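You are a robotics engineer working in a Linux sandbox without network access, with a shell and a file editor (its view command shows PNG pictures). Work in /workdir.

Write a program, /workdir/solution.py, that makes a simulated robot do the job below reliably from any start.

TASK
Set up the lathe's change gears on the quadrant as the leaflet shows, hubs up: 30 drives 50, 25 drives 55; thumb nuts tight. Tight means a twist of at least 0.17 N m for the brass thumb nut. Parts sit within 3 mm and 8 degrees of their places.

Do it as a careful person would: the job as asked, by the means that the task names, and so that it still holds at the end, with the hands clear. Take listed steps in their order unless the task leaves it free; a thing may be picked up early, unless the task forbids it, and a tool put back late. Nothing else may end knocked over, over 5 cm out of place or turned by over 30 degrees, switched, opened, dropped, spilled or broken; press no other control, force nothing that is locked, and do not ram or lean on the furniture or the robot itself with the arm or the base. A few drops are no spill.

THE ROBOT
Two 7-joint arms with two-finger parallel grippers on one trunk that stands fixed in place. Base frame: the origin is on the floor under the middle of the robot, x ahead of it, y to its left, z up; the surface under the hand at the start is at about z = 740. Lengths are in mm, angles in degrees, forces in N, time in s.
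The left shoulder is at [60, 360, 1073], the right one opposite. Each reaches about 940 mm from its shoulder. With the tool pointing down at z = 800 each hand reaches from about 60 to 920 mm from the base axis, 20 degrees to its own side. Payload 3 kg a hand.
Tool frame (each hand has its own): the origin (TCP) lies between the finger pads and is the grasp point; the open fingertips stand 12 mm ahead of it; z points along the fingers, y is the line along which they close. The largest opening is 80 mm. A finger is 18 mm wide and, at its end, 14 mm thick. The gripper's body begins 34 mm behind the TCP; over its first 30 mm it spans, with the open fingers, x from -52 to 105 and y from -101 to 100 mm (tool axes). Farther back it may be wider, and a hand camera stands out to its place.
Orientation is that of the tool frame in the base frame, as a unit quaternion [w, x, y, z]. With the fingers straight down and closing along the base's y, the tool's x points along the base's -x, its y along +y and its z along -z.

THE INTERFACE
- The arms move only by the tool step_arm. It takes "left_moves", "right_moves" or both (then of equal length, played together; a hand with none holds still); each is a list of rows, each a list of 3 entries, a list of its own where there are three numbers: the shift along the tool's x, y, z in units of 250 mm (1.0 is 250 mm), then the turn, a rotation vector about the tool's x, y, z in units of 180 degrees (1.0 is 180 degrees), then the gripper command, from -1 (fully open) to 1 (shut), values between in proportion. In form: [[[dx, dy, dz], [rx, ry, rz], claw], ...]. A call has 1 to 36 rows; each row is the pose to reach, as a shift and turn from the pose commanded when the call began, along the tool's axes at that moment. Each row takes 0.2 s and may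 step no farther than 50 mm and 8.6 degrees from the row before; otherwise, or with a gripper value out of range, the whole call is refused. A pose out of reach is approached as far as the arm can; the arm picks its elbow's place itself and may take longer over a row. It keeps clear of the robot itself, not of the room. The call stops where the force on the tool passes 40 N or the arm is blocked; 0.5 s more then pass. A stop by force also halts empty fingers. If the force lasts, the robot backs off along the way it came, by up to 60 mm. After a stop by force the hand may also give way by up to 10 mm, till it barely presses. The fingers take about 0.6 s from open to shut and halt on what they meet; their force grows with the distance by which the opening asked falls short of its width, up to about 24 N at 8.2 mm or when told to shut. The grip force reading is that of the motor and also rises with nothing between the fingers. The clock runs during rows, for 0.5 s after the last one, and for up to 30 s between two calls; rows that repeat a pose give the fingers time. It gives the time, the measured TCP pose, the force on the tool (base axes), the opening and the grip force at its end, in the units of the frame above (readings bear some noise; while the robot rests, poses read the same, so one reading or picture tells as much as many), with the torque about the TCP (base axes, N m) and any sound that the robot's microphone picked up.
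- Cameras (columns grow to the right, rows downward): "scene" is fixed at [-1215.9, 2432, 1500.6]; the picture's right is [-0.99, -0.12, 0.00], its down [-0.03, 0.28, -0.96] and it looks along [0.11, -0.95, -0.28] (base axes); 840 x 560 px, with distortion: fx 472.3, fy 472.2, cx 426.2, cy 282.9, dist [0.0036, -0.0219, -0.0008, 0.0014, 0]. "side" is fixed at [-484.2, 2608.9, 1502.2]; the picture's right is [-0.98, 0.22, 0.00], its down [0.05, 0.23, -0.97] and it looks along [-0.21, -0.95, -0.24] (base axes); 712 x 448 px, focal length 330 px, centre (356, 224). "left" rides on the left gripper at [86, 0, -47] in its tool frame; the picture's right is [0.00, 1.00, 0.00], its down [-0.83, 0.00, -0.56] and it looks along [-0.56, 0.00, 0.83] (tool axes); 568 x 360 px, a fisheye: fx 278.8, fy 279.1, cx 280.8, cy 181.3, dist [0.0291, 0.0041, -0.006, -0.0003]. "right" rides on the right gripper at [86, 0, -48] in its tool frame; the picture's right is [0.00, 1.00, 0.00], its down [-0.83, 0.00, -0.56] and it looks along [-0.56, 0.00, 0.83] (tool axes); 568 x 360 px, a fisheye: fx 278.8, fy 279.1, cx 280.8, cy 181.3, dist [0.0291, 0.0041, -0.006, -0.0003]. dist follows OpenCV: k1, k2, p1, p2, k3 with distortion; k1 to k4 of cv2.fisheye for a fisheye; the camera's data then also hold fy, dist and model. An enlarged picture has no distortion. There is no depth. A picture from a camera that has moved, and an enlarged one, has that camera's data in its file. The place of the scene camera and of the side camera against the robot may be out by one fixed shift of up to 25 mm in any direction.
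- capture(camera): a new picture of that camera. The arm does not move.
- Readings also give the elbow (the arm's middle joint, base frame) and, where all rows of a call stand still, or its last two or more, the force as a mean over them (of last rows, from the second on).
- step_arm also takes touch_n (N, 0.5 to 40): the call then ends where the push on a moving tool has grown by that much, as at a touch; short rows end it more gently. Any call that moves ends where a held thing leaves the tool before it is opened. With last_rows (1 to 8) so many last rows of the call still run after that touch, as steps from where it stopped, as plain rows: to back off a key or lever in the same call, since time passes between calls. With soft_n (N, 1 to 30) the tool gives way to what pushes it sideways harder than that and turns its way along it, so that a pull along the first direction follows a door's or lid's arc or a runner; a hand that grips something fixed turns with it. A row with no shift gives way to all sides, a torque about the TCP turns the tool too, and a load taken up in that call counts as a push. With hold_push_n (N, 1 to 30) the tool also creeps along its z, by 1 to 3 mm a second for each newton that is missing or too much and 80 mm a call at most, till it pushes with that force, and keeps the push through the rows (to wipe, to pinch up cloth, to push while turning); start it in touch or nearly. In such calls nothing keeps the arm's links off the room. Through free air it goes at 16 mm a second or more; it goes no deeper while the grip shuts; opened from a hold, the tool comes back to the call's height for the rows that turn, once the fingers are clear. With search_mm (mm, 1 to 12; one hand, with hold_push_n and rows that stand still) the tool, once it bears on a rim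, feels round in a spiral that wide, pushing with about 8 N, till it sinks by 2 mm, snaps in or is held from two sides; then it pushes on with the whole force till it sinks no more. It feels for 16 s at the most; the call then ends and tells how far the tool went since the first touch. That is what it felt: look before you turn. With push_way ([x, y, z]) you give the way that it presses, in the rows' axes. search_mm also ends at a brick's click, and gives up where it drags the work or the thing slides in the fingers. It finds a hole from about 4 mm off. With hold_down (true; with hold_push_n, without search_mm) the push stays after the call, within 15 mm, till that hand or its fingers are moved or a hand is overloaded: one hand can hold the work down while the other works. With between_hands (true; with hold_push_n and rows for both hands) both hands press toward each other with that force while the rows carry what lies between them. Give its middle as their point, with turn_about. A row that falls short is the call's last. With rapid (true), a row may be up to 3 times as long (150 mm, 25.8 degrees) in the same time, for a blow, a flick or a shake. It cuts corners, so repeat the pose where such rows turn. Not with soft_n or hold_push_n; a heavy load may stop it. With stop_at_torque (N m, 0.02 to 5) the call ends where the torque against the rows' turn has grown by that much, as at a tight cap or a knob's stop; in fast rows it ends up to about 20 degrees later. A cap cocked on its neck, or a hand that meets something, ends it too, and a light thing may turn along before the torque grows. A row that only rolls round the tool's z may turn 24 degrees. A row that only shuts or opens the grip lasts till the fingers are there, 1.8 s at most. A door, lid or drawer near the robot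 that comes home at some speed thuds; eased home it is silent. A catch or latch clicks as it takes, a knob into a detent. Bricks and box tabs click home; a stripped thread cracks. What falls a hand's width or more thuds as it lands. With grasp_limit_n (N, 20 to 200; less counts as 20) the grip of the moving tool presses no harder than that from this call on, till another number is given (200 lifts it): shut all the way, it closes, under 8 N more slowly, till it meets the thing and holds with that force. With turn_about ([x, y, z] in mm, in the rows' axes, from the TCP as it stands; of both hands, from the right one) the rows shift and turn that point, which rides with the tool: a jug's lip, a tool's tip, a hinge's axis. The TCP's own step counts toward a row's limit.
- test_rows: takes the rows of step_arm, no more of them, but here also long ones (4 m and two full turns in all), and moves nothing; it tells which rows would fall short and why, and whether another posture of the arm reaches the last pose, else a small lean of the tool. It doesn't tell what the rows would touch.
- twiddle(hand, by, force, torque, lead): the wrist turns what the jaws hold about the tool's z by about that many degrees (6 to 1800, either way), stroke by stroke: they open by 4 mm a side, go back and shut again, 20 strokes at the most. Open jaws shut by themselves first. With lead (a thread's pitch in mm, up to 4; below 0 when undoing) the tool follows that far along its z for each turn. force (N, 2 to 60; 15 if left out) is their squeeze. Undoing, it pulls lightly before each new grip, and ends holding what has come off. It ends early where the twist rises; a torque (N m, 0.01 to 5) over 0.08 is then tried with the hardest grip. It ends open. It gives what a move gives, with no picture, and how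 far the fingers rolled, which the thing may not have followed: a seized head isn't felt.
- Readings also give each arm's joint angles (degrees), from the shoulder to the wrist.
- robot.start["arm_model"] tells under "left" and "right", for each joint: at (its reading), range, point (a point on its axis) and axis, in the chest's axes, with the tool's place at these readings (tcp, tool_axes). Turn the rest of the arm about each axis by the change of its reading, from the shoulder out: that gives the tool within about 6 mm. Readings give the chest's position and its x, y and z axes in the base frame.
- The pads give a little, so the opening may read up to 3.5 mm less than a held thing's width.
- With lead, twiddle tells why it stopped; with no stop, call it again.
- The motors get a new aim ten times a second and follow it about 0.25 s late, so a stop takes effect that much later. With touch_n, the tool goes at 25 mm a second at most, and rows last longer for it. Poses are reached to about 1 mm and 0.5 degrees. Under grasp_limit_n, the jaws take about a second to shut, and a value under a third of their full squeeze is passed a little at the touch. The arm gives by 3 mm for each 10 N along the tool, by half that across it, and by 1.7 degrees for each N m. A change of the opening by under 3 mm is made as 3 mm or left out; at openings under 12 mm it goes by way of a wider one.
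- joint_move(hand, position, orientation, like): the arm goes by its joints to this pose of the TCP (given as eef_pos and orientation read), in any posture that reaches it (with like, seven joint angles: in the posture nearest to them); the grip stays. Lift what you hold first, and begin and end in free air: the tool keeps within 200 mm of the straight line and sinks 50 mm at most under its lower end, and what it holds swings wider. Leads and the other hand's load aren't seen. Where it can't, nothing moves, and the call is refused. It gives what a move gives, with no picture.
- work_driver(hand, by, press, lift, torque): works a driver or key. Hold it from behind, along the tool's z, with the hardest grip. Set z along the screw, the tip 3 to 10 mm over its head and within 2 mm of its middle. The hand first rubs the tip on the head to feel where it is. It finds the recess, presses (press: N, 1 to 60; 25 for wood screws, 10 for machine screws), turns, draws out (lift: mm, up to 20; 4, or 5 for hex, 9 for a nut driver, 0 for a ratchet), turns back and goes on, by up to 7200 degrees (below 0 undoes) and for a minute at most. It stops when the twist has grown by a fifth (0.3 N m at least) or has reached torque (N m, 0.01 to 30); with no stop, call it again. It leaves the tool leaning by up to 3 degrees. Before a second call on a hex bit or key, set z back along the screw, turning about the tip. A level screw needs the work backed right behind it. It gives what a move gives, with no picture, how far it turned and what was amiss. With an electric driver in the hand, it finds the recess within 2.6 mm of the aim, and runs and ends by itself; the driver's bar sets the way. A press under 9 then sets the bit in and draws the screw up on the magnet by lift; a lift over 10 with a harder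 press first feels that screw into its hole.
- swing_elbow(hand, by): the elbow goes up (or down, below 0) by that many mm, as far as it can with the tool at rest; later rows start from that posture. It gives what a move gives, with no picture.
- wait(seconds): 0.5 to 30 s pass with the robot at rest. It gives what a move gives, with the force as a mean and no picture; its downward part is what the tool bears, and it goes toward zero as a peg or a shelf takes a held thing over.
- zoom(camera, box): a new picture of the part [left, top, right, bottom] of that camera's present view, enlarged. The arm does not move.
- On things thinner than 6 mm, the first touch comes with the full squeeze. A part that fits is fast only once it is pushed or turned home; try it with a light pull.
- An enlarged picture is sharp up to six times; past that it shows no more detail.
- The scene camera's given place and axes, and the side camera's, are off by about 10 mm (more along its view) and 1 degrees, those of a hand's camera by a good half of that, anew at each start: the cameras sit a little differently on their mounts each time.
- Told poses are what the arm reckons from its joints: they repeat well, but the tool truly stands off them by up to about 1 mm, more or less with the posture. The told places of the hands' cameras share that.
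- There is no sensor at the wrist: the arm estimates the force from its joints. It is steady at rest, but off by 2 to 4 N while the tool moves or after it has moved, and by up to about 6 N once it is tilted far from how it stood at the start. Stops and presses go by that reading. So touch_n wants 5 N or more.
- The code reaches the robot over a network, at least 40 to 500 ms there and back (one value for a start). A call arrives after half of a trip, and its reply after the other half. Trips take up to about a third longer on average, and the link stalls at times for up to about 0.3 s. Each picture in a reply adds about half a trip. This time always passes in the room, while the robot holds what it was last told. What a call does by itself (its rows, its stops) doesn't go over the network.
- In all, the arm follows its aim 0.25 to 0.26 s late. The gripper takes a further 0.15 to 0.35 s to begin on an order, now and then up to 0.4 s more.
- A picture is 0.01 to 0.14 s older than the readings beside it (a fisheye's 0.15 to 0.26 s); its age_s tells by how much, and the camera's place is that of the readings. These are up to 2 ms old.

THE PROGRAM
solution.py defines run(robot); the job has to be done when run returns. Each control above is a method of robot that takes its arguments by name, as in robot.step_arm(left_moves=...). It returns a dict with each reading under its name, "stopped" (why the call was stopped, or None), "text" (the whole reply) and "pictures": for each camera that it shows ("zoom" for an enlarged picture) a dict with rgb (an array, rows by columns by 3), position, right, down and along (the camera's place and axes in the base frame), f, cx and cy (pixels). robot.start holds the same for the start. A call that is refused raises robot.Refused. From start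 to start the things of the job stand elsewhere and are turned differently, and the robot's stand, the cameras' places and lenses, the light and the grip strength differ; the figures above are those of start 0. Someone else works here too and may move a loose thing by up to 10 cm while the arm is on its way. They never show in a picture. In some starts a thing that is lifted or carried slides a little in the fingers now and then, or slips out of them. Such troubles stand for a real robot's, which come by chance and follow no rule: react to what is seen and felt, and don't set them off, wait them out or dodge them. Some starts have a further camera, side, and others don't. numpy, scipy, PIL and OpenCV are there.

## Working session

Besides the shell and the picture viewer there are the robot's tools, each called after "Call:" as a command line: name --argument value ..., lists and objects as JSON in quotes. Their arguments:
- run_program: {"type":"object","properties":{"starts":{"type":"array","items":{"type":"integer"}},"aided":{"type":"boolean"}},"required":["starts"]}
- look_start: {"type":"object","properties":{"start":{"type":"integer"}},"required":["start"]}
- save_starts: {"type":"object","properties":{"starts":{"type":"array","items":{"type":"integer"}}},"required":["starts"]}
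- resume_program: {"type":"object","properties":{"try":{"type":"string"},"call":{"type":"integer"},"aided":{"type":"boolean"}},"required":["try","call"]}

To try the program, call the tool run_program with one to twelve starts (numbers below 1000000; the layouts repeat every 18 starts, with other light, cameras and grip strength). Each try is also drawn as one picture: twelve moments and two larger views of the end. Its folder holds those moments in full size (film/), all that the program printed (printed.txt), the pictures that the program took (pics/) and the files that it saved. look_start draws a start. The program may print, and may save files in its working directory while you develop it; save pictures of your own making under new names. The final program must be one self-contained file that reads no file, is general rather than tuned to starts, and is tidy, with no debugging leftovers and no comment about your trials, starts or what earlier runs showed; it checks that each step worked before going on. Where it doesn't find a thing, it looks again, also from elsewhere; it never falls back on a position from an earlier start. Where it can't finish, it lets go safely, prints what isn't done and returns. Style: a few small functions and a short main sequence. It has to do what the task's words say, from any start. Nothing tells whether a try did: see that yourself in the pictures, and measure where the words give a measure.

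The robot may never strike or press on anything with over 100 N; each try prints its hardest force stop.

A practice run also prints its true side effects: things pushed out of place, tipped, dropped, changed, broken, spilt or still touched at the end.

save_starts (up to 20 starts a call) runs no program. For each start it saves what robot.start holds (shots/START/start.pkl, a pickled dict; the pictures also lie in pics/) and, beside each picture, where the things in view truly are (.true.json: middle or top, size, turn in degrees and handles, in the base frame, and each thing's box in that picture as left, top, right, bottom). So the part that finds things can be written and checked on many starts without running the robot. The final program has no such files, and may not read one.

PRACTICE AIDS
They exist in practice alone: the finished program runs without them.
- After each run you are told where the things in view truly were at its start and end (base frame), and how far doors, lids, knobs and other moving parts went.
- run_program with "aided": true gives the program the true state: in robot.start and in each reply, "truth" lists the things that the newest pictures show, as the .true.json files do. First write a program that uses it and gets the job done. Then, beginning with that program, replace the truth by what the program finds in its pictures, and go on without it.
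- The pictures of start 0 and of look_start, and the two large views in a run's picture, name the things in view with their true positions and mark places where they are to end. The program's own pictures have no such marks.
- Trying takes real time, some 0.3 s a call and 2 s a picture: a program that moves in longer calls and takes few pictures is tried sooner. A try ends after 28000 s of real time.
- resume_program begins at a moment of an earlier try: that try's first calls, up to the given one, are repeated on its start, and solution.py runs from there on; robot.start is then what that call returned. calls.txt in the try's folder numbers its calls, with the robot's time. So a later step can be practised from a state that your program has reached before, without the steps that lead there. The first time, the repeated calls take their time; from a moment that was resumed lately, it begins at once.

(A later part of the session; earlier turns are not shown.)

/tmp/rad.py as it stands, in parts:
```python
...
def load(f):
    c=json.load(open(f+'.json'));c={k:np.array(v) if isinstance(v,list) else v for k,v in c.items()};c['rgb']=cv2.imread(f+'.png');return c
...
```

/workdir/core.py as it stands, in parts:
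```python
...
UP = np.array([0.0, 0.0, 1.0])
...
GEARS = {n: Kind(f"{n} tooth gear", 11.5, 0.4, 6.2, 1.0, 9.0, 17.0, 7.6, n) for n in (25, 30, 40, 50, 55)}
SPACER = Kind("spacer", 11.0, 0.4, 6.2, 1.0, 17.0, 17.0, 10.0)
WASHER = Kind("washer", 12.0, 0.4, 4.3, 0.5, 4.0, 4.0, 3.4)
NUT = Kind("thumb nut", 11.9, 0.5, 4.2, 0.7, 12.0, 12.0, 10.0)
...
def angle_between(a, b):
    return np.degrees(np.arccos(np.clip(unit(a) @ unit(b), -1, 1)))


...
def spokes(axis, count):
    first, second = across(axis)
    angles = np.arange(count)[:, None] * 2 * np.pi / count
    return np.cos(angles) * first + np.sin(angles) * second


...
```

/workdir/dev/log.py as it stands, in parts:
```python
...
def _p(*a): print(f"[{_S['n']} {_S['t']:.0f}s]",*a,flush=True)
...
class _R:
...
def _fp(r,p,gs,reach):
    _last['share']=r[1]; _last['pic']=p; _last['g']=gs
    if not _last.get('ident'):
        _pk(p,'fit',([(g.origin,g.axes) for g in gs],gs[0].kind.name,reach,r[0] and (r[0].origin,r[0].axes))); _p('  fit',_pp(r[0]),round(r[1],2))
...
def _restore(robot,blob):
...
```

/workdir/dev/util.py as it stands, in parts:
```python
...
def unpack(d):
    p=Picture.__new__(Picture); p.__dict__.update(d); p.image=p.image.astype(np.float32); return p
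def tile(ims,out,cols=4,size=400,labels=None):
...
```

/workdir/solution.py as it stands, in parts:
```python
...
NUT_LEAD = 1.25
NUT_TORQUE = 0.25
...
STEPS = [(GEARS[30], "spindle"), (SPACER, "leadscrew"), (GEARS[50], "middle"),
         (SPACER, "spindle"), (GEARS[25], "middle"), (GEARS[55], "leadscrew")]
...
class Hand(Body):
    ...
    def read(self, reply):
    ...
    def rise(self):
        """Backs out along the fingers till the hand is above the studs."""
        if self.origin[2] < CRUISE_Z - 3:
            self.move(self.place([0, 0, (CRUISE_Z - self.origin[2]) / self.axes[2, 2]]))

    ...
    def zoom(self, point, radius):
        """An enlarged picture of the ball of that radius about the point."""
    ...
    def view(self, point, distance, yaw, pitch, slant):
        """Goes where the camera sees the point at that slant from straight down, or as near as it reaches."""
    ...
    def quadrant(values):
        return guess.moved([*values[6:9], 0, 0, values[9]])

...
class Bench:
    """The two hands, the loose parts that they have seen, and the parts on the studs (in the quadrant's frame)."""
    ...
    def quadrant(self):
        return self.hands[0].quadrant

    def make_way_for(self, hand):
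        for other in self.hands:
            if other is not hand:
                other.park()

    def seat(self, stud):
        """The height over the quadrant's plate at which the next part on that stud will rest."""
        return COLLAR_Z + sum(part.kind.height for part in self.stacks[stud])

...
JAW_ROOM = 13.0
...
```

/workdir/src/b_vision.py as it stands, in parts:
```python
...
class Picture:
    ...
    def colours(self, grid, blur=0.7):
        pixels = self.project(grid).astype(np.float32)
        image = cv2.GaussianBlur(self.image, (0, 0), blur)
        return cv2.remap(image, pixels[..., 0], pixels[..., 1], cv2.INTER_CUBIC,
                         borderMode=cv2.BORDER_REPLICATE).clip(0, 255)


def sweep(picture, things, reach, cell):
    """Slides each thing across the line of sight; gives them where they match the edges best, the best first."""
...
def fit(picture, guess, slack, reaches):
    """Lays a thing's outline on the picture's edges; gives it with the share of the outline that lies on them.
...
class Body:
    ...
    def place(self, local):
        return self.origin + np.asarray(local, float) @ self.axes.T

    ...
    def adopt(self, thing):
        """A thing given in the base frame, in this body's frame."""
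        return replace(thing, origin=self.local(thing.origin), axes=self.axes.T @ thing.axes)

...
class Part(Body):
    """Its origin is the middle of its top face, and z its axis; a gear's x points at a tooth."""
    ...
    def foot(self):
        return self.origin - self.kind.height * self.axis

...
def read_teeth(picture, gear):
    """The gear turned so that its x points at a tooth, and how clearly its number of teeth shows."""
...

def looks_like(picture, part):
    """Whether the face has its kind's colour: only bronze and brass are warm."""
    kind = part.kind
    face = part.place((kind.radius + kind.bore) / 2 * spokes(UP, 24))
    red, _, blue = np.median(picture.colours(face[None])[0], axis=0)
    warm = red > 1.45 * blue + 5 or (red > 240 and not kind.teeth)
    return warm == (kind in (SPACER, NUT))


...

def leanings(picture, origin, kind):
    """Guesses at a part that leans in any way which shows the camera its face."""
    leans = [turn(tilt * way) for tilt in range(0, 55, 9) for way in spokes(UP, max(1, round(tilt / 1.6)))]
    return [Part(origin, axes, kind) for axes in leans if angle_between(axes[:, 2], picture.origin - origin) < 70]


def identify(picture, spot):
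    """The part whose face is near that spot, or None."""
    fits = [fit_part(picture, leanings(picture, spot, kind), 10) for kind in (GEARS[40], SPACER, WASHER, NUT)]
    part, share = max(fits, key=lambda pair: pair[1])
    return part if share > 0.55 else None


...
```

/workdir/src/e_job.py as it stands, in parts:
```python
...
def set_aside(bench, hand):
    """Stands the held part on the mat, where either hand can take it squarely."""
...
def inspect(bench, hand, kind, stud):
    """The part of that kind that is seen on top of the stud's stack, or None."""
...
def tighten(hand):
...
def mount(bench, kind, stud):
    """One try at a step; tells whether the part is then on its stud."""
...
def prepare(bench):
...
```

```bash
cd /workdir && cat src/e_job.py && cat dev/log.py && cat dev/util.py && cat build.sh
```

```text
# ---------------------------------------------------------------- the steps

def pick(bench, kind, stud):
    """Takes a part of that kind, with the hand that suits it best, and gives that hand."""
    options = [(plan_pick(bench, hand, part, stud), hand, part) for part in bench.seek(kind) for hand in bench.hands]
    options = [option for option in options if option[0]]
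    if not options:
        bench.loose = [part for part in bench.loose if part.kind != kind]
        raise Setback(f"no hand gets at the {kind.name}")
    (_, yaw, pitch), hand, part = max(options, key=lambda option: option[0])
    bench.make_way_for(hand)
    bench.loose.remove(part)
    hand.opening = 2 * kind.radius + JAW_ROOM
    hand.view(part.origin, 165, yaw, pitch, 33 - pitch)
    picture = hand.zoom(part.origin, kind.outer + 12)
    part, _ = fit_part(picture, leanings(picture, part.origin, kind), 10)
    if not part or part.kind != kind:
        raise Setback(f"the {kind.name} is no longer where it lay")
    _, yaw, pitch = plan_pick(bench, hand, part, stud) or (0, yaw, pitch)
    axes = attitude(yaw, pitch)
    position = grasp_point(part, axes)
    hand.move(position + axes[:, 2] * max(CRUISE_Z - position[2], 30) / axes[2, 2], yaw, pitch)
    hand.move(position - 22 * axes[:, 2], yaw, pitch)
    if hand.feel_to(position, axes) > 2.5:
        raise Setback(f"the fingers met something beside the {kind.name}")
    hand.held = hand.adopt(part)
    hand.set_jaws(0.0)
    hand.rise()
    return hand


def check_hold(hand):
    """Sees how the part now sits between the fingers."""
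    kind = hand.held.kind
    held = hand.carry(hand.held)
    picture = hand.zoom(held.origin, kind.outer + 7)
    sight = unit(held.origin - picture.origin)
    guesses = [replace(held, origin=held.origin + depth * sight, axes=turn(lean * hand.axes[:, 1]) @ held.axes)
               for depth in (0, -4, 4) for lean in range(-15, 16, 5)]
    seen, _ = fit_part(picture, guesses, 8)
    if not seen or seen.kind != kind:
        raise Setback(f"the {kind.name} is not to be seen in the hand")
    hand.held = hand.adopt(seen)


def bring_over(hand, foot, height, yaw, pitch):
    """Holds the part upright, with its foot that high over the given place."""
    hand.move(foot + height * UP - attitude(yaw, pitch) @ hand.held.foot, yaw, pitch)


def let_go(hand):
    kind, hand.held = hand.held.kind, None
    hand.set_jaws(2 * kind.radius + JAW_ROOM)
    hand.rise()


def set_aside(bench, hand):
    """Stands the held part on the mat, where either hand can take it squarely."""
    spot = bench.free_spot()
    yaw, pitch = plan_place(bench, hand, spot) or (0, 0)
    bring_over(hand, spot, CRUISE_Z - BENCH_Z - 15, yaw, 0)
    bring_over(hand, spot, 15, yaw, pitch)
    axes = attitude(yaw, pitch)
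    hand.feel_to(spot - UP - axes @ hand.held.foot, axes, speed=10, touch=7)
    bench.note(hand.carry(hand.held))
    let_go(hand)


def mesh_turn(bench, hand, stud, axes):
    """The least turn that brings the held gear's teeth over the gaps of its mate, were the tool to have these axes."""
    if hand.held.kind not in MESHES_WITH:
        return 0.0
    mate_kind, mate_stud = MESHES_WITH[hand.held.kind]
    mate = hand.quadrant.carry(next(part for part in bench.stacks[mate_stud] if part.kind == mate_kind))
    line = heading(hand.quadrant.stud(stud) - hand.quadrant.stud(mate_stud))
    teeth = hand.held.kind.teeth
    mate_phase = (heading(mate.axes[:, 0]) - line) * mate_kind.teeth / 360
    own_phase = (heading(axes @ hand.held.axes[:, 0]) - line - 180) * teeth / 360
    return ((-mate_phase - own_phase) % 1 - 0.5) * 360 / teeth


def sight_quadrant(hand):
    """The quadrant as the camera sees it from here, which takes out this posture's error."""
    picture = hand.zoom(hand.quadrant.place([-25, 0, 10]), 90)
    seen, share = fit(picture, hand.quadrant, (1, 1, 0.5, 0.01, 0.01, 0.2), (2, 1.2, 0.7, 0.5))
    return seen if share > 0.4 else hand.quadrant


def lower_onto(bench, hand, stud, yaw):
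    """Lowers the held part over the stud, and tells whether it came down to its seat."""
    kind = hand.held.kind
    bring_over(hand, hand.quadrant.stud(stud), 20, yaw, 0)
    quadrant = sight_quadrant(hand)
    check_hold(hand)
    pitch = upright_pitch(hand.held)
    yaw += mesh_turn(bench, hand, stud, attitude(yaw, pitch))
    axes = attitude(yaw, pitch)
    grip = -axes @ hand.held.foot
    bring_over(hand, quadrant.stud(stud), 4, yaw, pitch)
    seat = quadrant.stud(stud, STUD_Z - 3 if kind == NUT else bench.seat(stud)) + grip
    for _ in range(2):
        if hand.feel_to(seat, axes, speed=8 if kind == NUT else 20) < 3.5:
            return True
    return False


def inspect(bench, hand, kind, stud):
    """The part of that kind that is seen on top of the stud's stack, or None."""
    expected = hand.quadrant.stud(stud, bench.seat(stud) + kind.height)
    hand.view(expected, 165, 0, 8, 25)
    picture = hand.zoom(expected, kind.outer + 12)
    guesses = [Part(expected + rise * UP, np.eye(3), kind) for rise in (0, 6, 12)]
    part, _ = fit_part(picture, guesses, 4)
    return hand.quadrant.adopt(part) if part and part.kind == kind else None


def tighten(hand):
    hand.held = None
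    for _ in range(3):
        reply = hand.read(hand.robot.twiddle(hand=hand.name, by=1800, lead=NUT_LEAD, torque=NUT_TORQUE))
        print([l for l in reply["text"].split("\n") if l.startswith(hand.name+"_") or not ("_" in l.split(":")[0] or "chest" in l)])
        if 'twist' in reply["text"]: break
    hand.opening = 2 * NUT.radius + JAW_ROOM


def mount(bench, kind, stud):
    """One try at a step; tells whether the part is then on its stud."""
    hand = pick(bench, kind, stud)
    check_hold(hand)
    plan = plan_place(bench, hand, hand.quadrant.stud(stud, bench.seat(stud)))
    if not plan or abs(plan[1]) > (3 if kind == NUT else 15):
        set_aside(bench, hand)
        return False
    if not lower_onto(bench, hand, stud, plan[0]) and kind != NUT:
        raise Setback(f"the {kind.name} did not go down the {stud} stud")
    if kind == NUT:
        tighten(hand)
        hand.rise()
    else:
        let_go(hand)
    part = inspect(bench, hand, kind, stud)
    if not part or abs(part.foot[2] - bench.seat(stud)) > 2:
        raise Setback(f"the {kind.name} does not sit on the {stud} stud")
    bench.stacks[stud].append(part)
    return True


def prepare(bench):
    left, right = bench.hands
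    right.move(np.array([680.0, -200.0, 900.0]), 0, 0)
    bench.make_way_for(left)
    calibrate(left, locate_quadrant(left))
    bench.make_way_for(right)
    calibrate(right, replace(left.quadrant, bare=True))
    bench.survey()


def run(robot):
    bench = Bench(robot)
    prepare(bench)
    for kind, stud in STEPS:
        for _ in range(6):
            try:
                if mount(bench, kind, stud):
                    break
            except Setback as trouble:
                print(trouble)
                for hand in bench.hands:
                    hand.rise()
                    if hand.held:
                        set_aside(bench, hand)
        else:
            return
    bench.make_way_for(None)


import pickle, time, copy, functools
np.set_printoptions(suppress=True,precision=2,linewidth=220)
_G=globals(); _S={'n':0,'robot':None,'pics':0,'t':0}
def _p(*a): print(f"[{_S['n']} {_S['t']:.0f}s]",*a,flush=True)
def _pk(p,tag,extra=None):
    q=copy.copy(p); q.image=p.image.astype(np.uint8); _S['pics']+=1
    pickle.dump((q.__dict__,extra),open(f"p{_S['n']:03d}_{tag}.pkl",'wb'))
def _pp(x): return None if x is None else f"{x.kind.name} {x.origin} ax {x.axis} ph {heading(x.axes[:,0]):.1f}"
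def _wrap(name,after,owner=None):
    f=getattr(owner,name) if owner else _G[name]
    @functools.wraps(f)
    def g(*a,**k):
        r=f(*a,**k); after(r,*a,**k); return r
    if owner: setattr(owner,name,g)
    else: _G[name]=g
class _R:
    def __init__(s,r): s._r=r; s.start=r.start; s.Refused=r.Refused
    def __getattr__(s,n):
        f=getattr(s._r,n)
        def g(**k):
            o=f(**k); _S['n']+=1; _S['t']=o.get('time_s',_S['t']); _S['o']=o
            x=[l for l in o['text'].split('\n') if 'heard' in l or 'leant' in l or 'reach' in l]
            if o.get('stopped') or x or n=='twiddle':
                h='left' if 'left_moves' in k or k.get('hand')=='left' else 'right'
                _p('   *',n,h,o[h+'_eef_pos'],o[h+'_ft_force'],o[h+'_gripper_width'],(o.get('stopped') or '')[:160],x)
            return o
        return g
_wrap('calibrate',lambda r,h,g:_p('cal',h.name,h.quadrant.origin,round(heading(h.quadrant.axes[:,0]),2)))
_last={}
def _fp(r,p,gs,reach):
    _last['share']=r[1]; _last['pic']=p; _last['g']=gs
    if not _last.get('ident'):
        _pk(p,'fit',([(g.origin,g.axes) for g in gs],gs[0].kind.name,reach,r[0] and (r[0].origin,r[0].axes))); _p('  fit',_pp(r[0]),round(r[1],2))
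_wrap('fit_part',_fp)
_id=identify
def identify(p,spot):
    _last['ident']=True; r=_id(p,spot); _last['ident']=False
    if r is None: _pk(p,'noid',spot)
    _p('  id',spot,_pp(r)); return r
_wrap('pick',lambda h,*a:_p('picked',h.name,'yaw',round(h.yaw),'pitch',round(h.pitch),'w',h.width,_pp(h.held)))
_wrap('check_hold',lambda r,h:_p('hold',_pp(h.held),'w',h.width))
_wrap('plan_place',lambda r,*a:_p('plan_place',r))
_wrap('sight_quadrant',lambda r,h:_p('sight',r.origin-h.quadrant.origin,round(heading(r.axes[:,0])-heading(h.quadrant.axes[:,0]),2)))
_wrap('feel_to',lambda r,h,pos,*a,**k:_p('feel',round(r,1),pos,'off',h.origin-pos,'F',_S['o'][h.name+'_ft_force']),Hand)
_wrap('inspect',lambda r,b,h,k,s:_p('INSPECT',s,_pp(r),r and r.foot-[*STUDS[s],b.seat(s)]))
_mount=mount
def mount(bench,kind,stud):
    hs=[{k:v for k,v in h.__dict__.items() if k not in('robot','quadrant','held')} for h in bench.hands]
    P=lambda x:(x.origin,x.axes,x.kind.name)
    pickle.dump((hs,[(h.quadrant.origin,h.quadrant.axes) for h in bench.hands],[P(x) for x in bench.loose],{k:[P(x) for x in v] for k,v in bench.stacks.items()},bench.cloth),open(f"state{_S['n']:03d}.pkl",'wb'))
    _p('== STEP',kind.name,stud)
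    return _mount(bench,kind,stud)
def _restore(robot,blob):
    import base64,zlib
    hs,qs,loose,stacks,cl=pickle.loads(zlib.decompress(base64.b64decode(blob)))
    K={k.name:k for k in (*GEARS.values(),SPACER,WASHER,NUT)}; P=lambda t:Part(t[0],t[1],K[t[2]])
    b=Bench.__new__(Bench); b.hands=[]
    for d,q in zip(hs,qs):
        h=Hand.__new__(Hand); h.__dict__.update(d); h.robot=robot; h.held=None; h.quadrant=Quadrant(*q,False); b.hands.append(h)
    b.loose=[P(t) for t in loose]; b.stacks={k:[P(t) for t in v] for k,v in stacks.items()}; b.cloth=cl
    return b
_run=run
def run(robot):
    _run(_R(robot)); _p('END cpu',round(time.process_time()))
import sys,pickle,glob,time,json
sys.path.insert(0,'/workdir')
from core import *
np.set_printoptions(suppress=True,precision=2,linewidth=220)
def unpack(d):
    p=Picture.__new__(Picture); p.__dict__.update(d); p.image=p.image.astype(np.float32); return p
def tile(ims,out,cols=4,size=400,labels=None):
    h=int(size*ims[0].shape[0]/ims[0].shape[1])
    ims=[cv2.resize(np.clip(i,0,255).astype(np.uint8),(size,h),interpolation=cv2.INTER_AREA if i.shape[1]>size else cv2.INTER_CUBIC) for i in ims]
    ims=[i if i.ndim==3 else np.dstack([i]*3) for i in ims]
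    if labels:
        for i,l in zip(ims,labels):
            for k,t in enumerate(str(l).split('\n')): cv2.putText(i,t,(3,14+14*k),0,0.42,(255,255,0),1,cv2.LINE_AA)
    while len(ims)%cols: ims.append(np.zeros_like(ims[0]))
    cv2.imwrite('/workdir/my/'+out,np.vstack([np.hstack(ims[i:i+cols]) for i in range(0,len(ims),cols)])[...,::-1])
def draw(p,pts,col=(255,0,0),im=None,r=1):
    im=p.image.astype(np.uint8).copy() if im is None else im
    for u in p.project(pts):
        if np.all(np.abs(u)<5000): cv2.circle(im,(int(u[0]*16),int(u[1]*16)),16*r,col,-1,cv2.LINE_AA,4)
    return im
#!/bin/bash
cd /workdir; cat src/*.py > core.py; cat core.py $1 > solution.py; python3 -c "import ast;ast.parse(open('solution.py').read())"
```

```bash
cd /workdir && ls runs | tail; ls runs/018_start1 | head -80; grep -E "STEP|INSPECT|^the|\*" runs/018_start1/printed.txt | cut -c1-220 | head -60
```

```text
013_start23
013_start30
013_start31
013_start35
014_start2
015_start2
016_start0
016_start1
017_start2
018_start1
calls.txt
film
film.png
p042_noid.pkl
p057_fit.pkl
p063_fit.pkl
p066_fit.pkl
p072_fit.pkl
p074_fit.pkl
p080_fit.pkl
p083_fit.pkl
p089_fit.pkl
p091_fit.pkl
p097_fit.pkl
p100_fit.pkl
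p106_fit.pkl
p108_fit.pkl
p114_fit.pkl
p117_fit.pkl
p123_fit.pkl
p125_fit.pkl
p131_fit.pkl
p134_fit.pkl
p140_fit.pkl
p143_fit.pkl
p149_fit.pkl
p152_fit.pkl
p158_fit.pkl
p160_fit.pkl
p166_fit.pkl
p169_fit.pkl
p175_fit.pkl
p178_fit.pkl
p184_fit.pkl
p187_fit.pkl
p198_fit.pkl
p204_fit.pkl
p207_fit.pkl
p219_fit.pkl
p225_fit.pkl
p228_fit.pkl
p240_fit.pkl
p246_fit.pkl
p249_fit.pkl
p261_fit.pkl
p267_fit.pkl
p270_fit.pkl
pics
printed.txt
solution.py
state054.pkl
state072.pkl
state089.pkl
state106.pkl
state123.pkl
state140.pkl
state158.pkl
state175.pkl
state196.pkl
state217.pkl
state238.pkl
state259.pkl
[54 95s] == STEP 30 tooth gear spindle
[72 126s] INSPECT spindle 30 tooth gear [-6.97 45.84 34.62] ax [-0. -0.  1.] ph 5.6 [0.05 0.44 0.42]
[72 126s] == STEP spacer leadscrew
[89 155s] INSPECT leadscrew spacer [ -6.95 -45.08  34.6 ] ax [-0.01 -0.    1.  ] ph 0.0 [0.15 0.39 0.4 ]
[89 155s] == STEP 50 tooth gear middle
[106 186s] INSPECT middle 50 tooth gear [14.6   0.27 34.46] ax [0. 0. 1.] ph -3.2 [0.34 0.21 0.26]
[106 186s] == STEP spacer spindle
[123 210s] INSPECT spindle spacer [-6.82 45.74 51.76] ax [ 0. -0.  1.] ph 0.0 [0.14 0.31 0.56]
[123 210s] == STEP 25 tooth gear middle
[140 235s] INSPECT middle 25 tooth gear [15.09  0.04 52.67] ax [-0. -0.  1.] ph -0.9 [0.92 0.06 1.47]
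[140 235s] == STEP 55 tooth gear leadscrew
[158 265s] INSPECT leadscrew 55 tooth gear [ -6.42 -45.61  51.37] ax [-0.    0.01  1.  ] ph -3.3 [ 0.66 -0.3   0.17]
[158 265s] == STEP washer spindle
[175 290s] INSPECT spindle washer [-7.85 45.57 57.64] ax [0.06 0.01 1.  ] ph -0.2 [-1.08  0.07  2.45]
the washer does not sit on the spindle stud
[175 290s] == STEP washer spindle
[190 316s]    * step_arm left [683.0, 100.7, 833.5] [1.0, 1.2, 0.5] 22.1 stopped in row 3 (left hand): the force on the tool changed by as much as was asked; the commanded pose now lies on the row's line, as far along as
the washer did not go down the spindle stud
[196 330s] == STEP washer spindle
the washer did not go down the spindle stud
[217 367s] == STEP washer spindle
the washer did not go down the spindle stud
[238 404s] == STEP washer spindle
[251 425s]    * step_arm left [683.1, 100.1, 832.8] [-2.8, 0.6, 1.3] 22.4 stopped in row 7 (left hand): the force on the tool changed by as much as was asked; the commanded pose now lies on the row's line, as far along a
the washer did not go down the spindle stud
[259 441s] == STEP washer spindle
the washer did not go down the spindle stud
```

View /workdir/start0/pics/000_left.png

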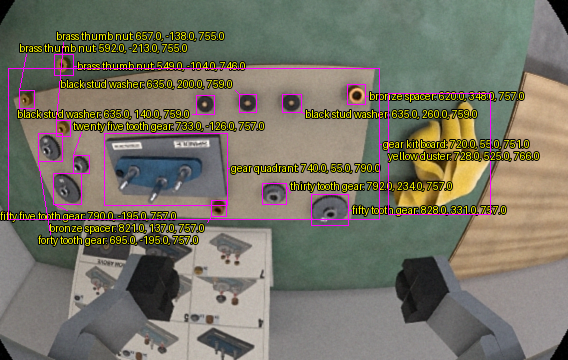

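```bash
cd /workdir && cat > dev/v1.py <<'E'
from util import *
ims=[];lab=[]
for n in (72,89,106,123,140,158,175,169):
    d,e=pickle.load(open(f'/workdir/runs/018_start1/p{n:03d}_fit.pkl','rb')); ims.append(d['image']); lab.append(f"{n} {e[1]} {d['image'].shape}")
tile(ims,'a.png',4,480,lab)
E
cd dev && python3 v1.py; cd ..; cat start0/pics/000_left.json | head -40; ls shots | head -30
```

```text
{"position": [507.0, 254.0, 1126.6], "right": [-0.0016, 1.0, 0.0012], "down": [0.8259, 0.0007, 0.5639], "along": [0.5639, 0.0019, -0.8259], "f": 278.8, "cx": 280.8, "cy": 181.3, "fy": 279.1, "dist": [0.0291, 0.0041, -0.006, -0.0003], "model": "fisheye", "age_s": 0.197}0
1
10
11
12
13
14
15
16
17
2
3
4
5
6
7
8
9
```

View /workdir/my/a.png

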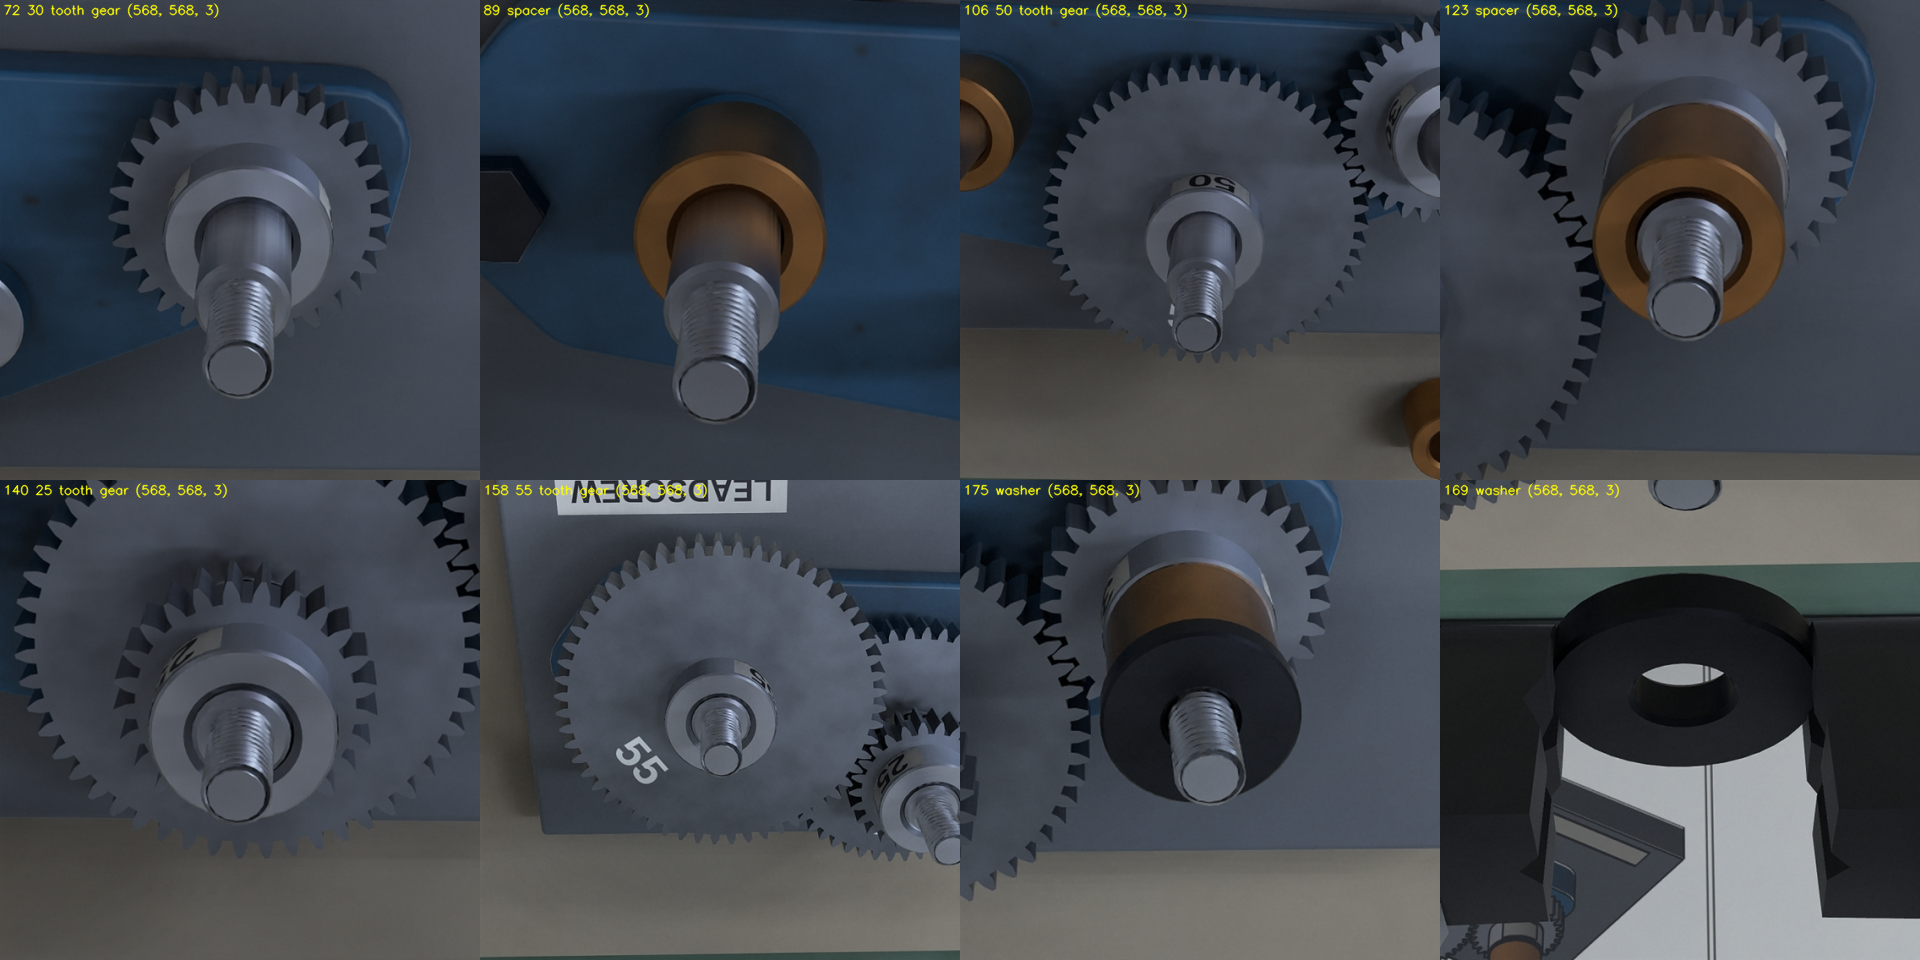

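```bash
cd /workdir && cat > dev/v2.py <<'E'
from util import *
K={k.name:k for k in (*GEARS.values(),SPACER,WASHER,NUT)}
for n in (72,89,106,123,140,158,175):
    d,e=pickle.load(open(f'/workdir/runs/018_start1/p{n:03d}_fit.pkl','rb')); p=unpack(d); kind=K[e[1]]
    exp=e[0][0][0]
    t=time.time()
    fits=[fit(p,Part(exp+r*UP,np.eye(3),kind),(0.3,0.3,2,0.5,0.5,1),(1.2,0.8,0.5,0.3)) for r in range(-4,13,2)]
    print(kind.name,round(angle_between(p.origin-exp,UP)),[(round(f.origin[2]-exp[2],1),round(s,2)) for f,s in fits],round(time.time()-t,2))
    f,s=max(fits,key=lambda x:x[1]); print('   ',f.origin-exp)
    face=f.place((kind.radius+kind.bore)/2*spokes(UP,24)); print('   ',np.median(p.colours(face[None])[0],axis=0))
    if n in (123,140,158):
        fits=[fit(p,Part(exp+(4+r)*UP,np.eye(3),WASHER),(0.3,0.3,2,0.5,0.5,1),(1.2,0.8,0.5,0.3)) for r in range(0,13,2)]
        print('  no washer',[(round(f.origin[2]-exp[2]-4,1),round(s,2)) for f,s in fits])
E
cd dev && python3 v2.py
```

```text
30 tooth gear 25 [(np.float64(-1.5), np.float64(0.4)), (np.float64(0.2), np.float64(0.71)), (np.float64(0.4), np.float64(0.75)), (np.float64(0.4), np.float64(0.78)), (np.float64(4.8), np.float64(0.3)), (np.float64(6.9), np.float64(0.34)), (np.float64(7.4), np.float64(0.3)), (np.float64(8.6), np.float64(0.28)), (np.float64(11.9), np.float64(0.24))] 0.49
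    [0.03 0.39 0.42]
    [ 92.66  98.07 111.21]
spacer 25 [(np.float64(-0.9), np.float64(0.42)), (np.float64(0.0), np.float64(0.69)), (np.float64(0.4), np.float64(0.76)), (np.float64(0.5), np.float64(0.76)), (np.float64(4.3), np.float64(0.44)), (np.float64(7.0), np.float64(0.33)), (np.float64(7.5), np.float64(0.33)), (np.float64(9.0), np.float64(0.26)), (np.float64(11.5), np.float64(0.22))] 0.51
    [0.05 0.37 0.42]
    [85.87 63.3  38.21]
50 tooth gear 25 [(np.float64(-3.1), np.float64(0.29)), (np.float64(-0.9), np.float64(0.48)), (np.float64(0.1), np.float64(0.74)), (np.float64(0.3), np.float64(0.76)), (np.float64(0.5), np.float64(0.74)), (np.float64(6.4), np.float64(0.28)), (np.float64(7.7), np.float64(0.3)), (np.float64(10.1), np.float64(0.27)), (np.float64(12.4), np.float64(0.29))] 0.43
    [0.38 0.28 0.28]
    [ 85.01  89.62 100.31]
spacer 25 [(np.float64(-0.3), np.float64(0.42)), (np.float64(0.6), np.float64(0.79)), (np.float64(0.7), np.float64(0.78)), (np.float64(0.6), np.float64(0.8)), (np.float64(0.6), np.float64(0.79)), (np.float64(2.7), np.float64(0.42)), (np.float64(8.5), np.float64(0.24)), (np.float64(9.8), np.float64(0.23)), (np.float64(11.4), np.float64(0.24))] 0.52
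    [0.17 0.29 0.61]
    [86.71 60.58 36.  ]
  no washer [(np.float64(0.1), np.float64(0.43)), (np.float64(3.3), np.float64(0.3)), (np.float64(4.1), np.float64(0.32)), (np.float64(6.3), np.float64(0.32)), (np.float64(7.9), np.float64(0.33)), (np.float64(9.4), np.float64(0.36)), (np.float64(10.5), np.float64(0.29))]
25 tooth gear 25 [(np.float64(-4.5), np.float64(0.28)), (np.float64(-2.8), np.float64(0.21)), (np.float64(1.5), np.float64(0.81)), (np.float64(1.5), np.float64(0.83)), (np.float64(1.5), np.float64(0.83)), (np.float64(1.5), np.float64(0.83)), (np.float64(6.4), np.float64(0.23)), (np.float64(10.5), np.float64(0.25)), (np.float64(13.3), np.float64(0.24))] 0.46
    [0.87 0.05 1.53]
    [85.42 89.59 98.38]
  no washer [(np.float64(-4.0), np.float64(0.42)), (np.float64(0.5), np.float64(0.36)), (np.float64(4.0), np.float64(0.32)), (np.float64(6.4), np.float64(0.32)), (np.float64(8.1), np.float64(0.3)), (np.float64(9.8), np.float64(0.25)), (np.float64(11.1), np.float64(0.3))]
55 tooth gear 26 [(np.float64(-3.1), np.float64(0.3)), (np.float64(0.3), np.float64(0.73)), (np.float64(0.3), np.float64(0.72)), (np.float64(0.3), np.float64(0.71)), (np.float64(0.3), np.float64(0.71)), (np.float64(4.2), np.float64(0.34)), (np.float64(8.4), np.float64(0.25)), (np.float64(10.4), np.float64(0.3)), (np.float64(12.2), np.float64(0.3))] 0.42
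    [ 0.51 -0.13  0.3 ]
    [ 95.7  101.34 112.05]
  no washer [(np.float64(-1.7), np.float64(0.41)), (np.float64(1.3), np.float64(0.3)), (np.float64(3.7), np.float64(0.3)), (np.float64(6.4), np.float64(0.28)), (np.float64(9.2), np.float64(0.33)), (np.float64(9.3), np.float64(0.29)), (np.float64(9.6), np.float64(0.31))]
washer 32 [(np.float64(-4.1), np.float64(0.29)), (np.float64(-1.5), np.float64(0.33)), (np.float64(1.2), np.float64(0.7)), (np.float64(1.5), np.float64(0.65)), (np.float64(2.7), np.float64(0.3)), (np.float64(4.6), np.float64(0.29)), (np.float64(8.2), np.float64(0.2)), (np.float64(10.2), np.float64(0.28)), (np.float64(10.7), np.float64(0.27))] 0.49
    [-0.33  0.17  1.23]
    [25.34 28.52 33.74]
```

```bash
cd /workdir && tail -5 runs/018_start1/printed.txt | cut -c1-1500; grep -n -A22 "STEP 25 tooth" runs/018_start1/printed.txt | cut -c1-200; cat shots/1/pics/000_left.true.json | python3 -c "
import json,sys
d=json.load(sys.stdin)
print(d if isinstance(d,dict) and len(str(d))<100 else json.dumps(d)[:2500])"
```

```text
[273 464s] feel 4.7 [682.31 100.7  828.41] off [ 0.79 -0.5   4.59] F [-3.4, 1.3, 18.7]
the washer did not go down the spindle stud
[275 466s] plan_place (0, np.float64(0.1500965138874377))
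[278 475s] feel 0.9 [429.24  90.08 752.47] off [0.36 0.42 0.73] F [-2.1, 2.0, 2.2]
[280 479s] END cpu 42
69:[123 210s] == STEP 25 tooth gear middle
70-[125 212s]   fit 25 tooth gear [ 641.74 -117.8   766.4 ] ax [ 0. -0.  1.] ph 2.4 0.93
71-[128 218s] feel 0.6 [ 641.75 -117.82  771.23] off [-0.05  0.22  0.57] F [-1.3, 0.4, 0.8]
72-[130 222s] picked left yaw -40 pitch 0 w 21.8 25 tooth gear [-0.18 -0.13  5.4 ] ax [-0. -0. -1.] ph 137.7
73-[131 222s]   fit 25 tooth gear [ 642.03 -117.62  860.72] ax [-0.   -0.01  1.  ] ph 2.0 0.87
74-[131 222s] hold 25 tooth gear [-0.2   0.12  5.28] ax [-0.   -0.01 -1.  ] ph 138.1 w 21.8
75-[131 222s] plan_place (0, np.float64(-0.23581586829902526))
76-[133 226s] sight [ 0.45  0.33 -0.16] -0.01
77-[134 226s]   fit 25 tooth gear [704.84  55.01 867.9 ] ax [ 0.   -0.01  1.  ] ph 41.4 0.89
78-[134 226s] hold 25 tooth gear [-0.23  0.1   5.3 ] ax [-0.   -0.01 -1.  ] ph 138.2 w 21.8
79-[136 230s] feel 0.9 [704.4   55.33 820.31] off [ 0.4  -0.03  0.79] F [0.4, 1.0, 3.9]
80-[140 235s]   fit 25 tooth gear [705.09  55.28 816.65] ax [-0. -0.  1.] ph -1.0 0.86
81-[140 235s] INSPECT middle 25 tooth gear [15.09  0.04 52.67] ax [-0. -0.  1.] ph -0.9 [0.92 0.06 1.47]
82-[140 235s] == STEP 55 tooth gear leadscrew
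83-[143 242s]   fit 55 tooth gear [ 778.34 -245.86  765.91] ax [ 0. -0.  1.] ph -0.2 0.93
84-[146 247s] feel 0.9 [ 778.35 -245.88  770.73] off [-0.05  0.28  0.87] F [-0.8, 0.7, -0.3]
85-[148 251s] picked right yaw 8 pitch 0 w 22.4 55 tooth gear [ 0.03 -0.25  5.69] ax [-0.01 -0.   -1.  ] ph -171.5
86-[149 251s]   fit 55 tooth gear [ 777.71 -246.26  860.13] ax [ 0.   -0.01  1.  ] ph -0.2 0.92
87-[149 251s] hold 55 tooth gear [ 0.01 -0.01  5.47] ax [-0.01 -0.   -1.  ] ph -171.4 w 22.4
88-[149 251s] plan_place (8, np.float64(-0.31667458654973596))
89-[151 256s] sight [-0.23 -0.02  0.31] -0.0
90-[152 256s]   fit 55 tooth gear [683.72  10.2  866.61] ax [ 0. -0.  1.] ph -0.7 0.93
91-[152 256s] hold 55 tooth gear [0.   0.01 5.49] ax [-0.01 -0.   -1.  ] ph -171.3 w 22.4
{"time_s": 0.0, "things": [{"name": "twenty five tooth gear", "centre": [641.0, -118.0, 757.0], "size": [34.0, 34.0, 17.0], "yaw": 103.0, "tilt": 0, "foot_top_z": [749.0, 766.0], "box": [15, 125, 36, 150]}, {"name": "thirty tooth gear", "centre": [724.0, 206.0, 757.0], "size": [40.0, 40.0, 17.0], "yaw": 178.0, "tilt": 0, "foot_top_z": [749.0, 766.0], "box": [214, 172, 246, 201]}, {"name": "fifty tooth gear", "centre": [565.0, 337.0, 757.0], "size": [65.0, 65.0, 17.0], "yaw": 132.0, "tilt": 0, "foot_top_z": [749.0, 766.0], "box": [313, 27, 380, 93]}, {"name": "fifty five tooth gear", "centre": [778.0, -246.0, 757.0], "size": [71.0, 71.0, 17.0], "yaw": 39.0, "tilt": 0, "foot_top_z": [749.0, 766.0], "box": [2, 189, 30, 221]}, {"name": "bronze spacer", "centre": [777.0, 119.0, 757.0], "size": [22.0, 22.0, 17.0], "yaw": -100.0, "tilt": 0, "foot_top_z": [749.0, 766.0], "box": [165, 208, 183, 227]}, {"name": "bronze spacer", "centre": [764.0, 295.0, 757.0], "size": [22.0, 22.0, 17.0], "yaw": 165.0, "tilt": 0, "foot_top_z":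 [749.0, 766.0], "box": [290, 204, 306, 224]}, {"name": "black stud washer", "centre": [585.0, 260.0, 759.0], "size": [24.0, 24.0, 4.0], "yaw": -90.0, "tilt": 0, "foot_top_z": [757.0, 761.0], "box": [258, 66, 282, 90]}, {"name": "black stud washer", "centre": [585.0, 200.0, 759.0], "size": [24.0, 24.0, 4.0], "yaw": -90.0, "tilt": 0, "foot_top_z": [757.0, 761.0], "box": [200, 67, 224, 92]}, {"name": "black stud washer", "centre": [585.0, 140.0, 759.0], "size": [24.0, 24.0, 4.0], "yaw": -90.0, "tilt": 0, "foot_top_z": [757.0, 761.0], "box": [147, 70, 171, 95]}, {"name": "brass thumb nut", "centre": [499.0, 14.0, 746.0], "size": [24.0, 24.0, 12.0], "yaw": 17.0, "tilt": 0, "foot_top_z": [740.0, 752.0], "box": [52, 10, 80, 39]}, {"name": "brass thumb nut", "centre": [500.0, -46.0, 746.0], "size": [24.0, 24.0, 12.0], "yaw": 113.0, "tilt": 0, "foot_top_z": [740.0, 752.0], "box": [22, 22, 47, 50]}, {"name": "brass thumb nut", "centre": [599.0, 67.0, 755.0], "size": [24.0, 24.0, 12.0], "yaw": 32.0, "tilt": 0, "foot_top_z": [749.0, 761.0], "box": [98, 87, 121, 112]}, {"name": "gear quadrant", "centre": [690.0, 55.0, 790.0], "size": [200.0, 110.0, 82.0], "yaw": -90.0, "tilt": 0, "foot_top_z": [749.0, 830.0], "box": [50, 119, 196, 214]}, {"name": "gear kit board", "centre": [670.0, 55.0, 751.0], "size": [640.0, 270.0, 22.0], "yaw": -90.0, "tilt": 0, "foot_top_z": [740.0, 762.0], "box": [-41, 30, 390, 229]}, {"name": "yellow duster", "centre": [678.0, 525.0,
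```

```bash
cd /workdir && python3 - <<'E'
import re
p='src/b_vision.py'; s=open(p).read()
old=s[s.index('def looks_like'):s.index('def leanings')]
new='''def face_colour(picture, part):
    face = part.place((part.kind.radius + part.kind.bore) / 2 * spokes(UP, 24))
    return np.median(picture.colours(face[None])[0], axis=0)


def looks_like(picture, part):
    """Whether the face has its kind's colour: only bronze and brass are warm."""
    red, _, blue = face_colour(picture, part)
    warm = red > 1.45 * blue + 5 or (red > 240 and not part.kind.teeth)
    return warm == (part.kind in (SPACER, NUT))


def fit_part(picture, guesses, slack):
    """The part that is seen at one of the guesses, or None; and the share of its outline that was seen."""
    fits = [fit(picture, guess, slack, (1.2, 0.8, 0.5, 0.3, 0.2)) for guess in guesses]
    part, share = max(fits, key=lambda pair: pair[1])
    if part.kind.teeth:
        part, clearness = max((read_teeth(picture, replace(part, kind=gear)) for gear in GEARS.values()),
                              key=lambda reading: reading[1])
        share *= clearness > 0.15
    return (part, share) if share > 0.45 and looks_like(picture, part) else (None, 0.0)


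def find_part(picture, guesses, reach):
    """As fit_part, for a part that may be that far from the guesses."""
    return fit_part(picture, sweep(picture, guesses, reach, 0.5)[:3], (3, 3, 6, 8, 8, 1))


'''
s=s.replace(old,new).replace('fits = [fit_part(picture, leanings','fits = [find_part(picture, leanings')
open(p,'w').write(s)
p='src/e_job.py'; s=open(p).read()
s=s.replace('part, _ = fit_part(picture, leanings','part, _ = find_part(picture, leanings').replace('seen, _ = fit_part(picture, guesses, 8)','seen, _ = find_part(picture, guesses, 8)')
old=s[s.index('def inspect'):s.index('def tighten')]
new='''def inspect(bench, hand, kind, stud):
    """The part of that kind that is seen on the stud, on top of its stack or caught above it; or None."""
    expected = hand.quadrant.stud(stud, bench.seat(stud) + kind.height)
    guesses = [Part(expected + rise * UP, np.eye(3), kind) for rise in range(0, 14, 2)]
    for yaw in (0, 40 * hand.side):
        hand.view(expected, 165, yaw, 0, 35)
        picture = hand.zoom(expected + 4 * UP, kind.outer + 14)
        part, _ = fit_part(picture, guesses, (0.3, 0.3, 2, 0.5, 0.5, 1))
        if part and part.kind == kind:
            steel = picture.colours(hand.quadrant.stud(stud)[None, None], 3).sum()
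            if kind != WASHER or face_colour(picture, part).sum() < 0.7 * steel:
                return hand.quadrant.adopt(part)
    return None


'''
s=s.replace(old,new).replace("abs(part.foot[2] - bench.seat(stud)) > 2:","abs(part.foot[2] - bench.seat(stud)) > 3:")
old=s[s.index('def tighten'):s.index('def mount')]
new='''def tighten(hand):
    hand.held = None
    for _ in range(4):
        reply = hand.read(hand.robot.twiddle(hand=hand.name, by=1800, lead=NUT_LEAD, torque=NUT_TORQUE))
        print({k: v for k, v in reply.items() if not k.startswith(("left", "right", "chest", "text"))})
        print([l for l in reply["text"].split("\\n") if l.startswith(hand.name+"_") or not ("_" in l.split(":")[0] or "chest" in l)])
        if reply["stopped"]: break
    hand.opening = 2 * NUT.radius + JAW_ROOM


'''
s=s.replace(old,new)
old=s[s.index('def run(robot)'):]
new='''def work(bench):
    for kind, stud in STEPS[sum(map(len, bench.stacks.values())):]:
        for _ in range(3):
            try:
                if mount(bench, kind, stud):
                    break
            except Setback as trouble:
                print(trouble)
                for hand in bench.hands:
                    hand.rise()
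                    if hand.held:
                        set_aside(bench, hand)
        else:
            return
    bench.make_way_for(None)


def run(robot):
    bench = Bench(robot)
    prepare(bench)
    work(bench)
'''
s=s.replace(old,new)
open(p,'w').write(s)
p='dev/log.py'; s=open(p).read()
s=s.replace("def _fp(r,p,gs,reach):","def _fp(r,p,gs,reach=None):")
open(p,'w').write(s)
E
cat > resume.sh <<'E'
#!/bin/bash
# resume.sh RUN_DIR CALL : builds a solution.py that goes on from that state
cd /workdir
python3 - "$1" "$2" <<'P' > dev/_tail.py
import sys,base64,zlib
b=base64.b64encode(zlib.compress(open(f"runs/{sys.argv[1]}/state{int(sys.argv[2]):03d}.pkl",'rb').read())).decode()
print(open('dev/log.py').read())
print(f"def run(robot):\n    _S['n']={int(sys.argv[2])}; r=_R(robot); work(_restore(r,'{b}')); _p('END')")
P
./build.sh dev/_tail.py
E
chmod +x resume.sh; ./resume.sh 018_start1 158; sed -n 156,160p runs/018_start1/calls.txt | cut -c1-150
```

```text
156 263.9 s step_arm
157 265.3 s step_arm
158 265.5 s zoom
159 268.9 s step_arm
160 269.0 s zoom
```

Call:
resume_program --try "018_start1" --call 158

```text
start 1: the program ran to its end; ended at 578 s after 79 calls; force stops 0; side effects: none; picture: runs/019_start1/film.png
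truly, at the start (base frame, mm): twenty five tooth gear middle [641.0, -118.0, 757.0], turned 103.0 degrees; thirty tooth gear middle [724.0, 206.0, 757.0], turned 178.0 degrees; fifty tooth gear middle [565.0, 337.0, 757.0], turned 132.0 degrees; fifty five tooth gear middle [778.0, -246.0, 757.0], turned 39.0 degrees; bronze spacer middle [777.0, 119.0, 757.0], turned -100.0 degrees; bronze spacer middle [764.0, 295.0, 757.0], turned 165.0 degrees; black stud washer middle [585.0, 260.0, 759.0], turned -90.0 degrees; black stud washer middle [585.0, 200.0, 759.0], turned -90.0 degrees; black stud washer middle [585.0, 140.0, 759.0], turned -90.0 degrees; brass thumb nut middle [499.0, 14.0, 746.0], turned 17.0 degrees; brass thumb nut middle [500.0, -46.0, 746.0], turned 113.0 degrees; brass thumb nut middle [599.0, 67.0, 755.0], turned 32.0 degrees; gear quadrant middle [690.0, 55.0, 790.0], turned -90.0 degrees; gear kit board middle [670.0, 55.0, 751.0], turned -90.0 degrees; yellow duster middle [678.0, 525.0, 766.0], its own corners [[654.0, 479.0, 741.0], [568.0, 539.0, 744.0], [713.0, 518.0, 810.0], [729.0, 438.0, 747.0]], 19% lying open; forty tooth gear middle [645.0, -195.0, 757.0], turned -90.0 degrees
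truly, at the end (base frame, mm): twenty five tooth gear middle [704.0, 55.0, 806.0], turned 143.0 degrees; thirty tooth gear middle [682.0, 101.0, 789.0], turned 174.0 degrees; fifty tooth gear middle [704.0, 55.0, 789.0], turned 83.0 degrees; fifty five tooth gear middle [683.0, 9.0, 806.0], turned 36.0 degrees; bronze spacer middle [682.0, 100.0, 806.0], turned -84.0 degrees; bronze spacer middle [682.0, 10.0, 789.0], turned 168.0 degrees; black stud washer middle [682.0, 9.0, 817.0], turned -77.0 degrees; black stud washer middle [703.0, 55.0, 817.0], turned -74.0 degrees; black stud washer middle [682.0, 100.0, 817.0], turned -135.0 degrees; brass thumb nut middle [499.0, 14.0, 746.0], turned 17.0 degrees; brass thumb nut middle [683.0, 101.0, 825.0], turned 78.0 degrees; brass thumb nut middle [599.0, 67.0, 755.0], turned 32.0 degrees; gear quadrant middle [690.0, 55.0, 790.0], turned -90.0 degrees; gear kit board middle [670.0, 55.0, 751.0], turned -90.0 degrees; gear leaflet middle [931.0, 39.0, 873.0], turned -91.0 degrees; forty tooth gear middle [645.0, -195.0, 757.0], turned -90.0 degrees
, 'right_grasp_force: 0.1', 'right_joint angles: [20.1, 62.3, 28.0, 61.2, -28.3, 62.2, -132.4]', 'right_elbow: [340.9, -215.9, 1155.1]', 'fingers rolled: 520.0', 'strokes: 8', 'stopped: the twist at the wrist rose to the torque asked for']
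[229 570s]    * step_arm right [677.4, 100.0, 891.6] [-0.4, 0.6, 0.7] 35.7  ['right hand out of reach, approached as far as the arm can: row 18 (row 18: joint 7 at its end (1 is at the shoulder); short by 2.0 mm and 5.0 degrees)']
[230 571s]    * step_arm right [677.6, 99.9, 892.1] [-1.9, 0.8, 0.3] 35.7  ['right hand out of reach, approached as far as the arm can: row 3 (row 3: joint 7 at its end (1 is at the shoulder); short by 2.0 mm and 5.0 degrees)']
[231 572s]    * step_arm right [677.5, 100.2, 892.3] [-1.8, 1.0, 0.3] 35.7  ['right hand out of reach, approached as far as the arm can: row 2 (row 2: joint 7 at its end (1 is at the shoulder); short by 1.0 mm and 3.0 degrees)']
the right hand fell short of its aim
[231 572s] == STEP thumb nut spindle
[232 573s]    * step_arm right [676.9, 99.3, 892.0] [-2.1, 0.7, 0.4] 35.7  ['right hand out of reach, approached as far as the arm can: row 1 (row 1: joint 7 at its end (1 is at the shoulder); short by 3.0 mm and 1.0 degrees)']
[233 574s]    * step_arm right [676.8, 98.1, 892.0] [-1.8, 0.7, 0.4] 35.7  ['right hand out of reach, approached as far as the arm can: row 1 (row 1: joint 7 at its end (1 is at the shoulder); short by 3.0 mm and 1.0 degrees)']
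[234 575s]    * step_arm right [676.3, 96.5, 891.9] [-1.2, 0.9, 0.5] 35.7  ['right hand out of reach, approached as far as the arm can: row 1 (row 1: joint 7 at its end (1 is at the shoulder); short by 3.0 mm and 1.0 degrees)']
the right hand fell short of its aim
[234 575s] == STEP thumb nut spindle
[235 576s]    * step_arm right [675.7, 91.6, 892.1] [-0.4, 2.5, 0.4] 35.7  ['right hand out of reach, approached as far as the arm can: row 2 (row 2: joint 7 at its end (1 is at the shoulder); short by 12.0 mm and 3.0 degrees)']
[236 577s]    * step_arm right [676.1, 88.7, 892.1] [-0.4, 2.3, 0.2] 35.7  ['right hand out of reach, approached as far as the arm can: row 2 (row 2: joint 7 at its end (1 is at the shoulder); short by 13.0 mm and 3.0 degrees)']
[237 578s]    * step_arm right [676.3, 85.7, 892.1] [-0.7, 2.2, -0.3] 35.7  ['right hand out of reach, approached as far as the arm can: row 2 (row 2: joint 7 at its end (1 is at the shoulder); short by 13.0 mm and 3.0 degrees)']
the right hand fell short of its aim
[237 578s] END
```

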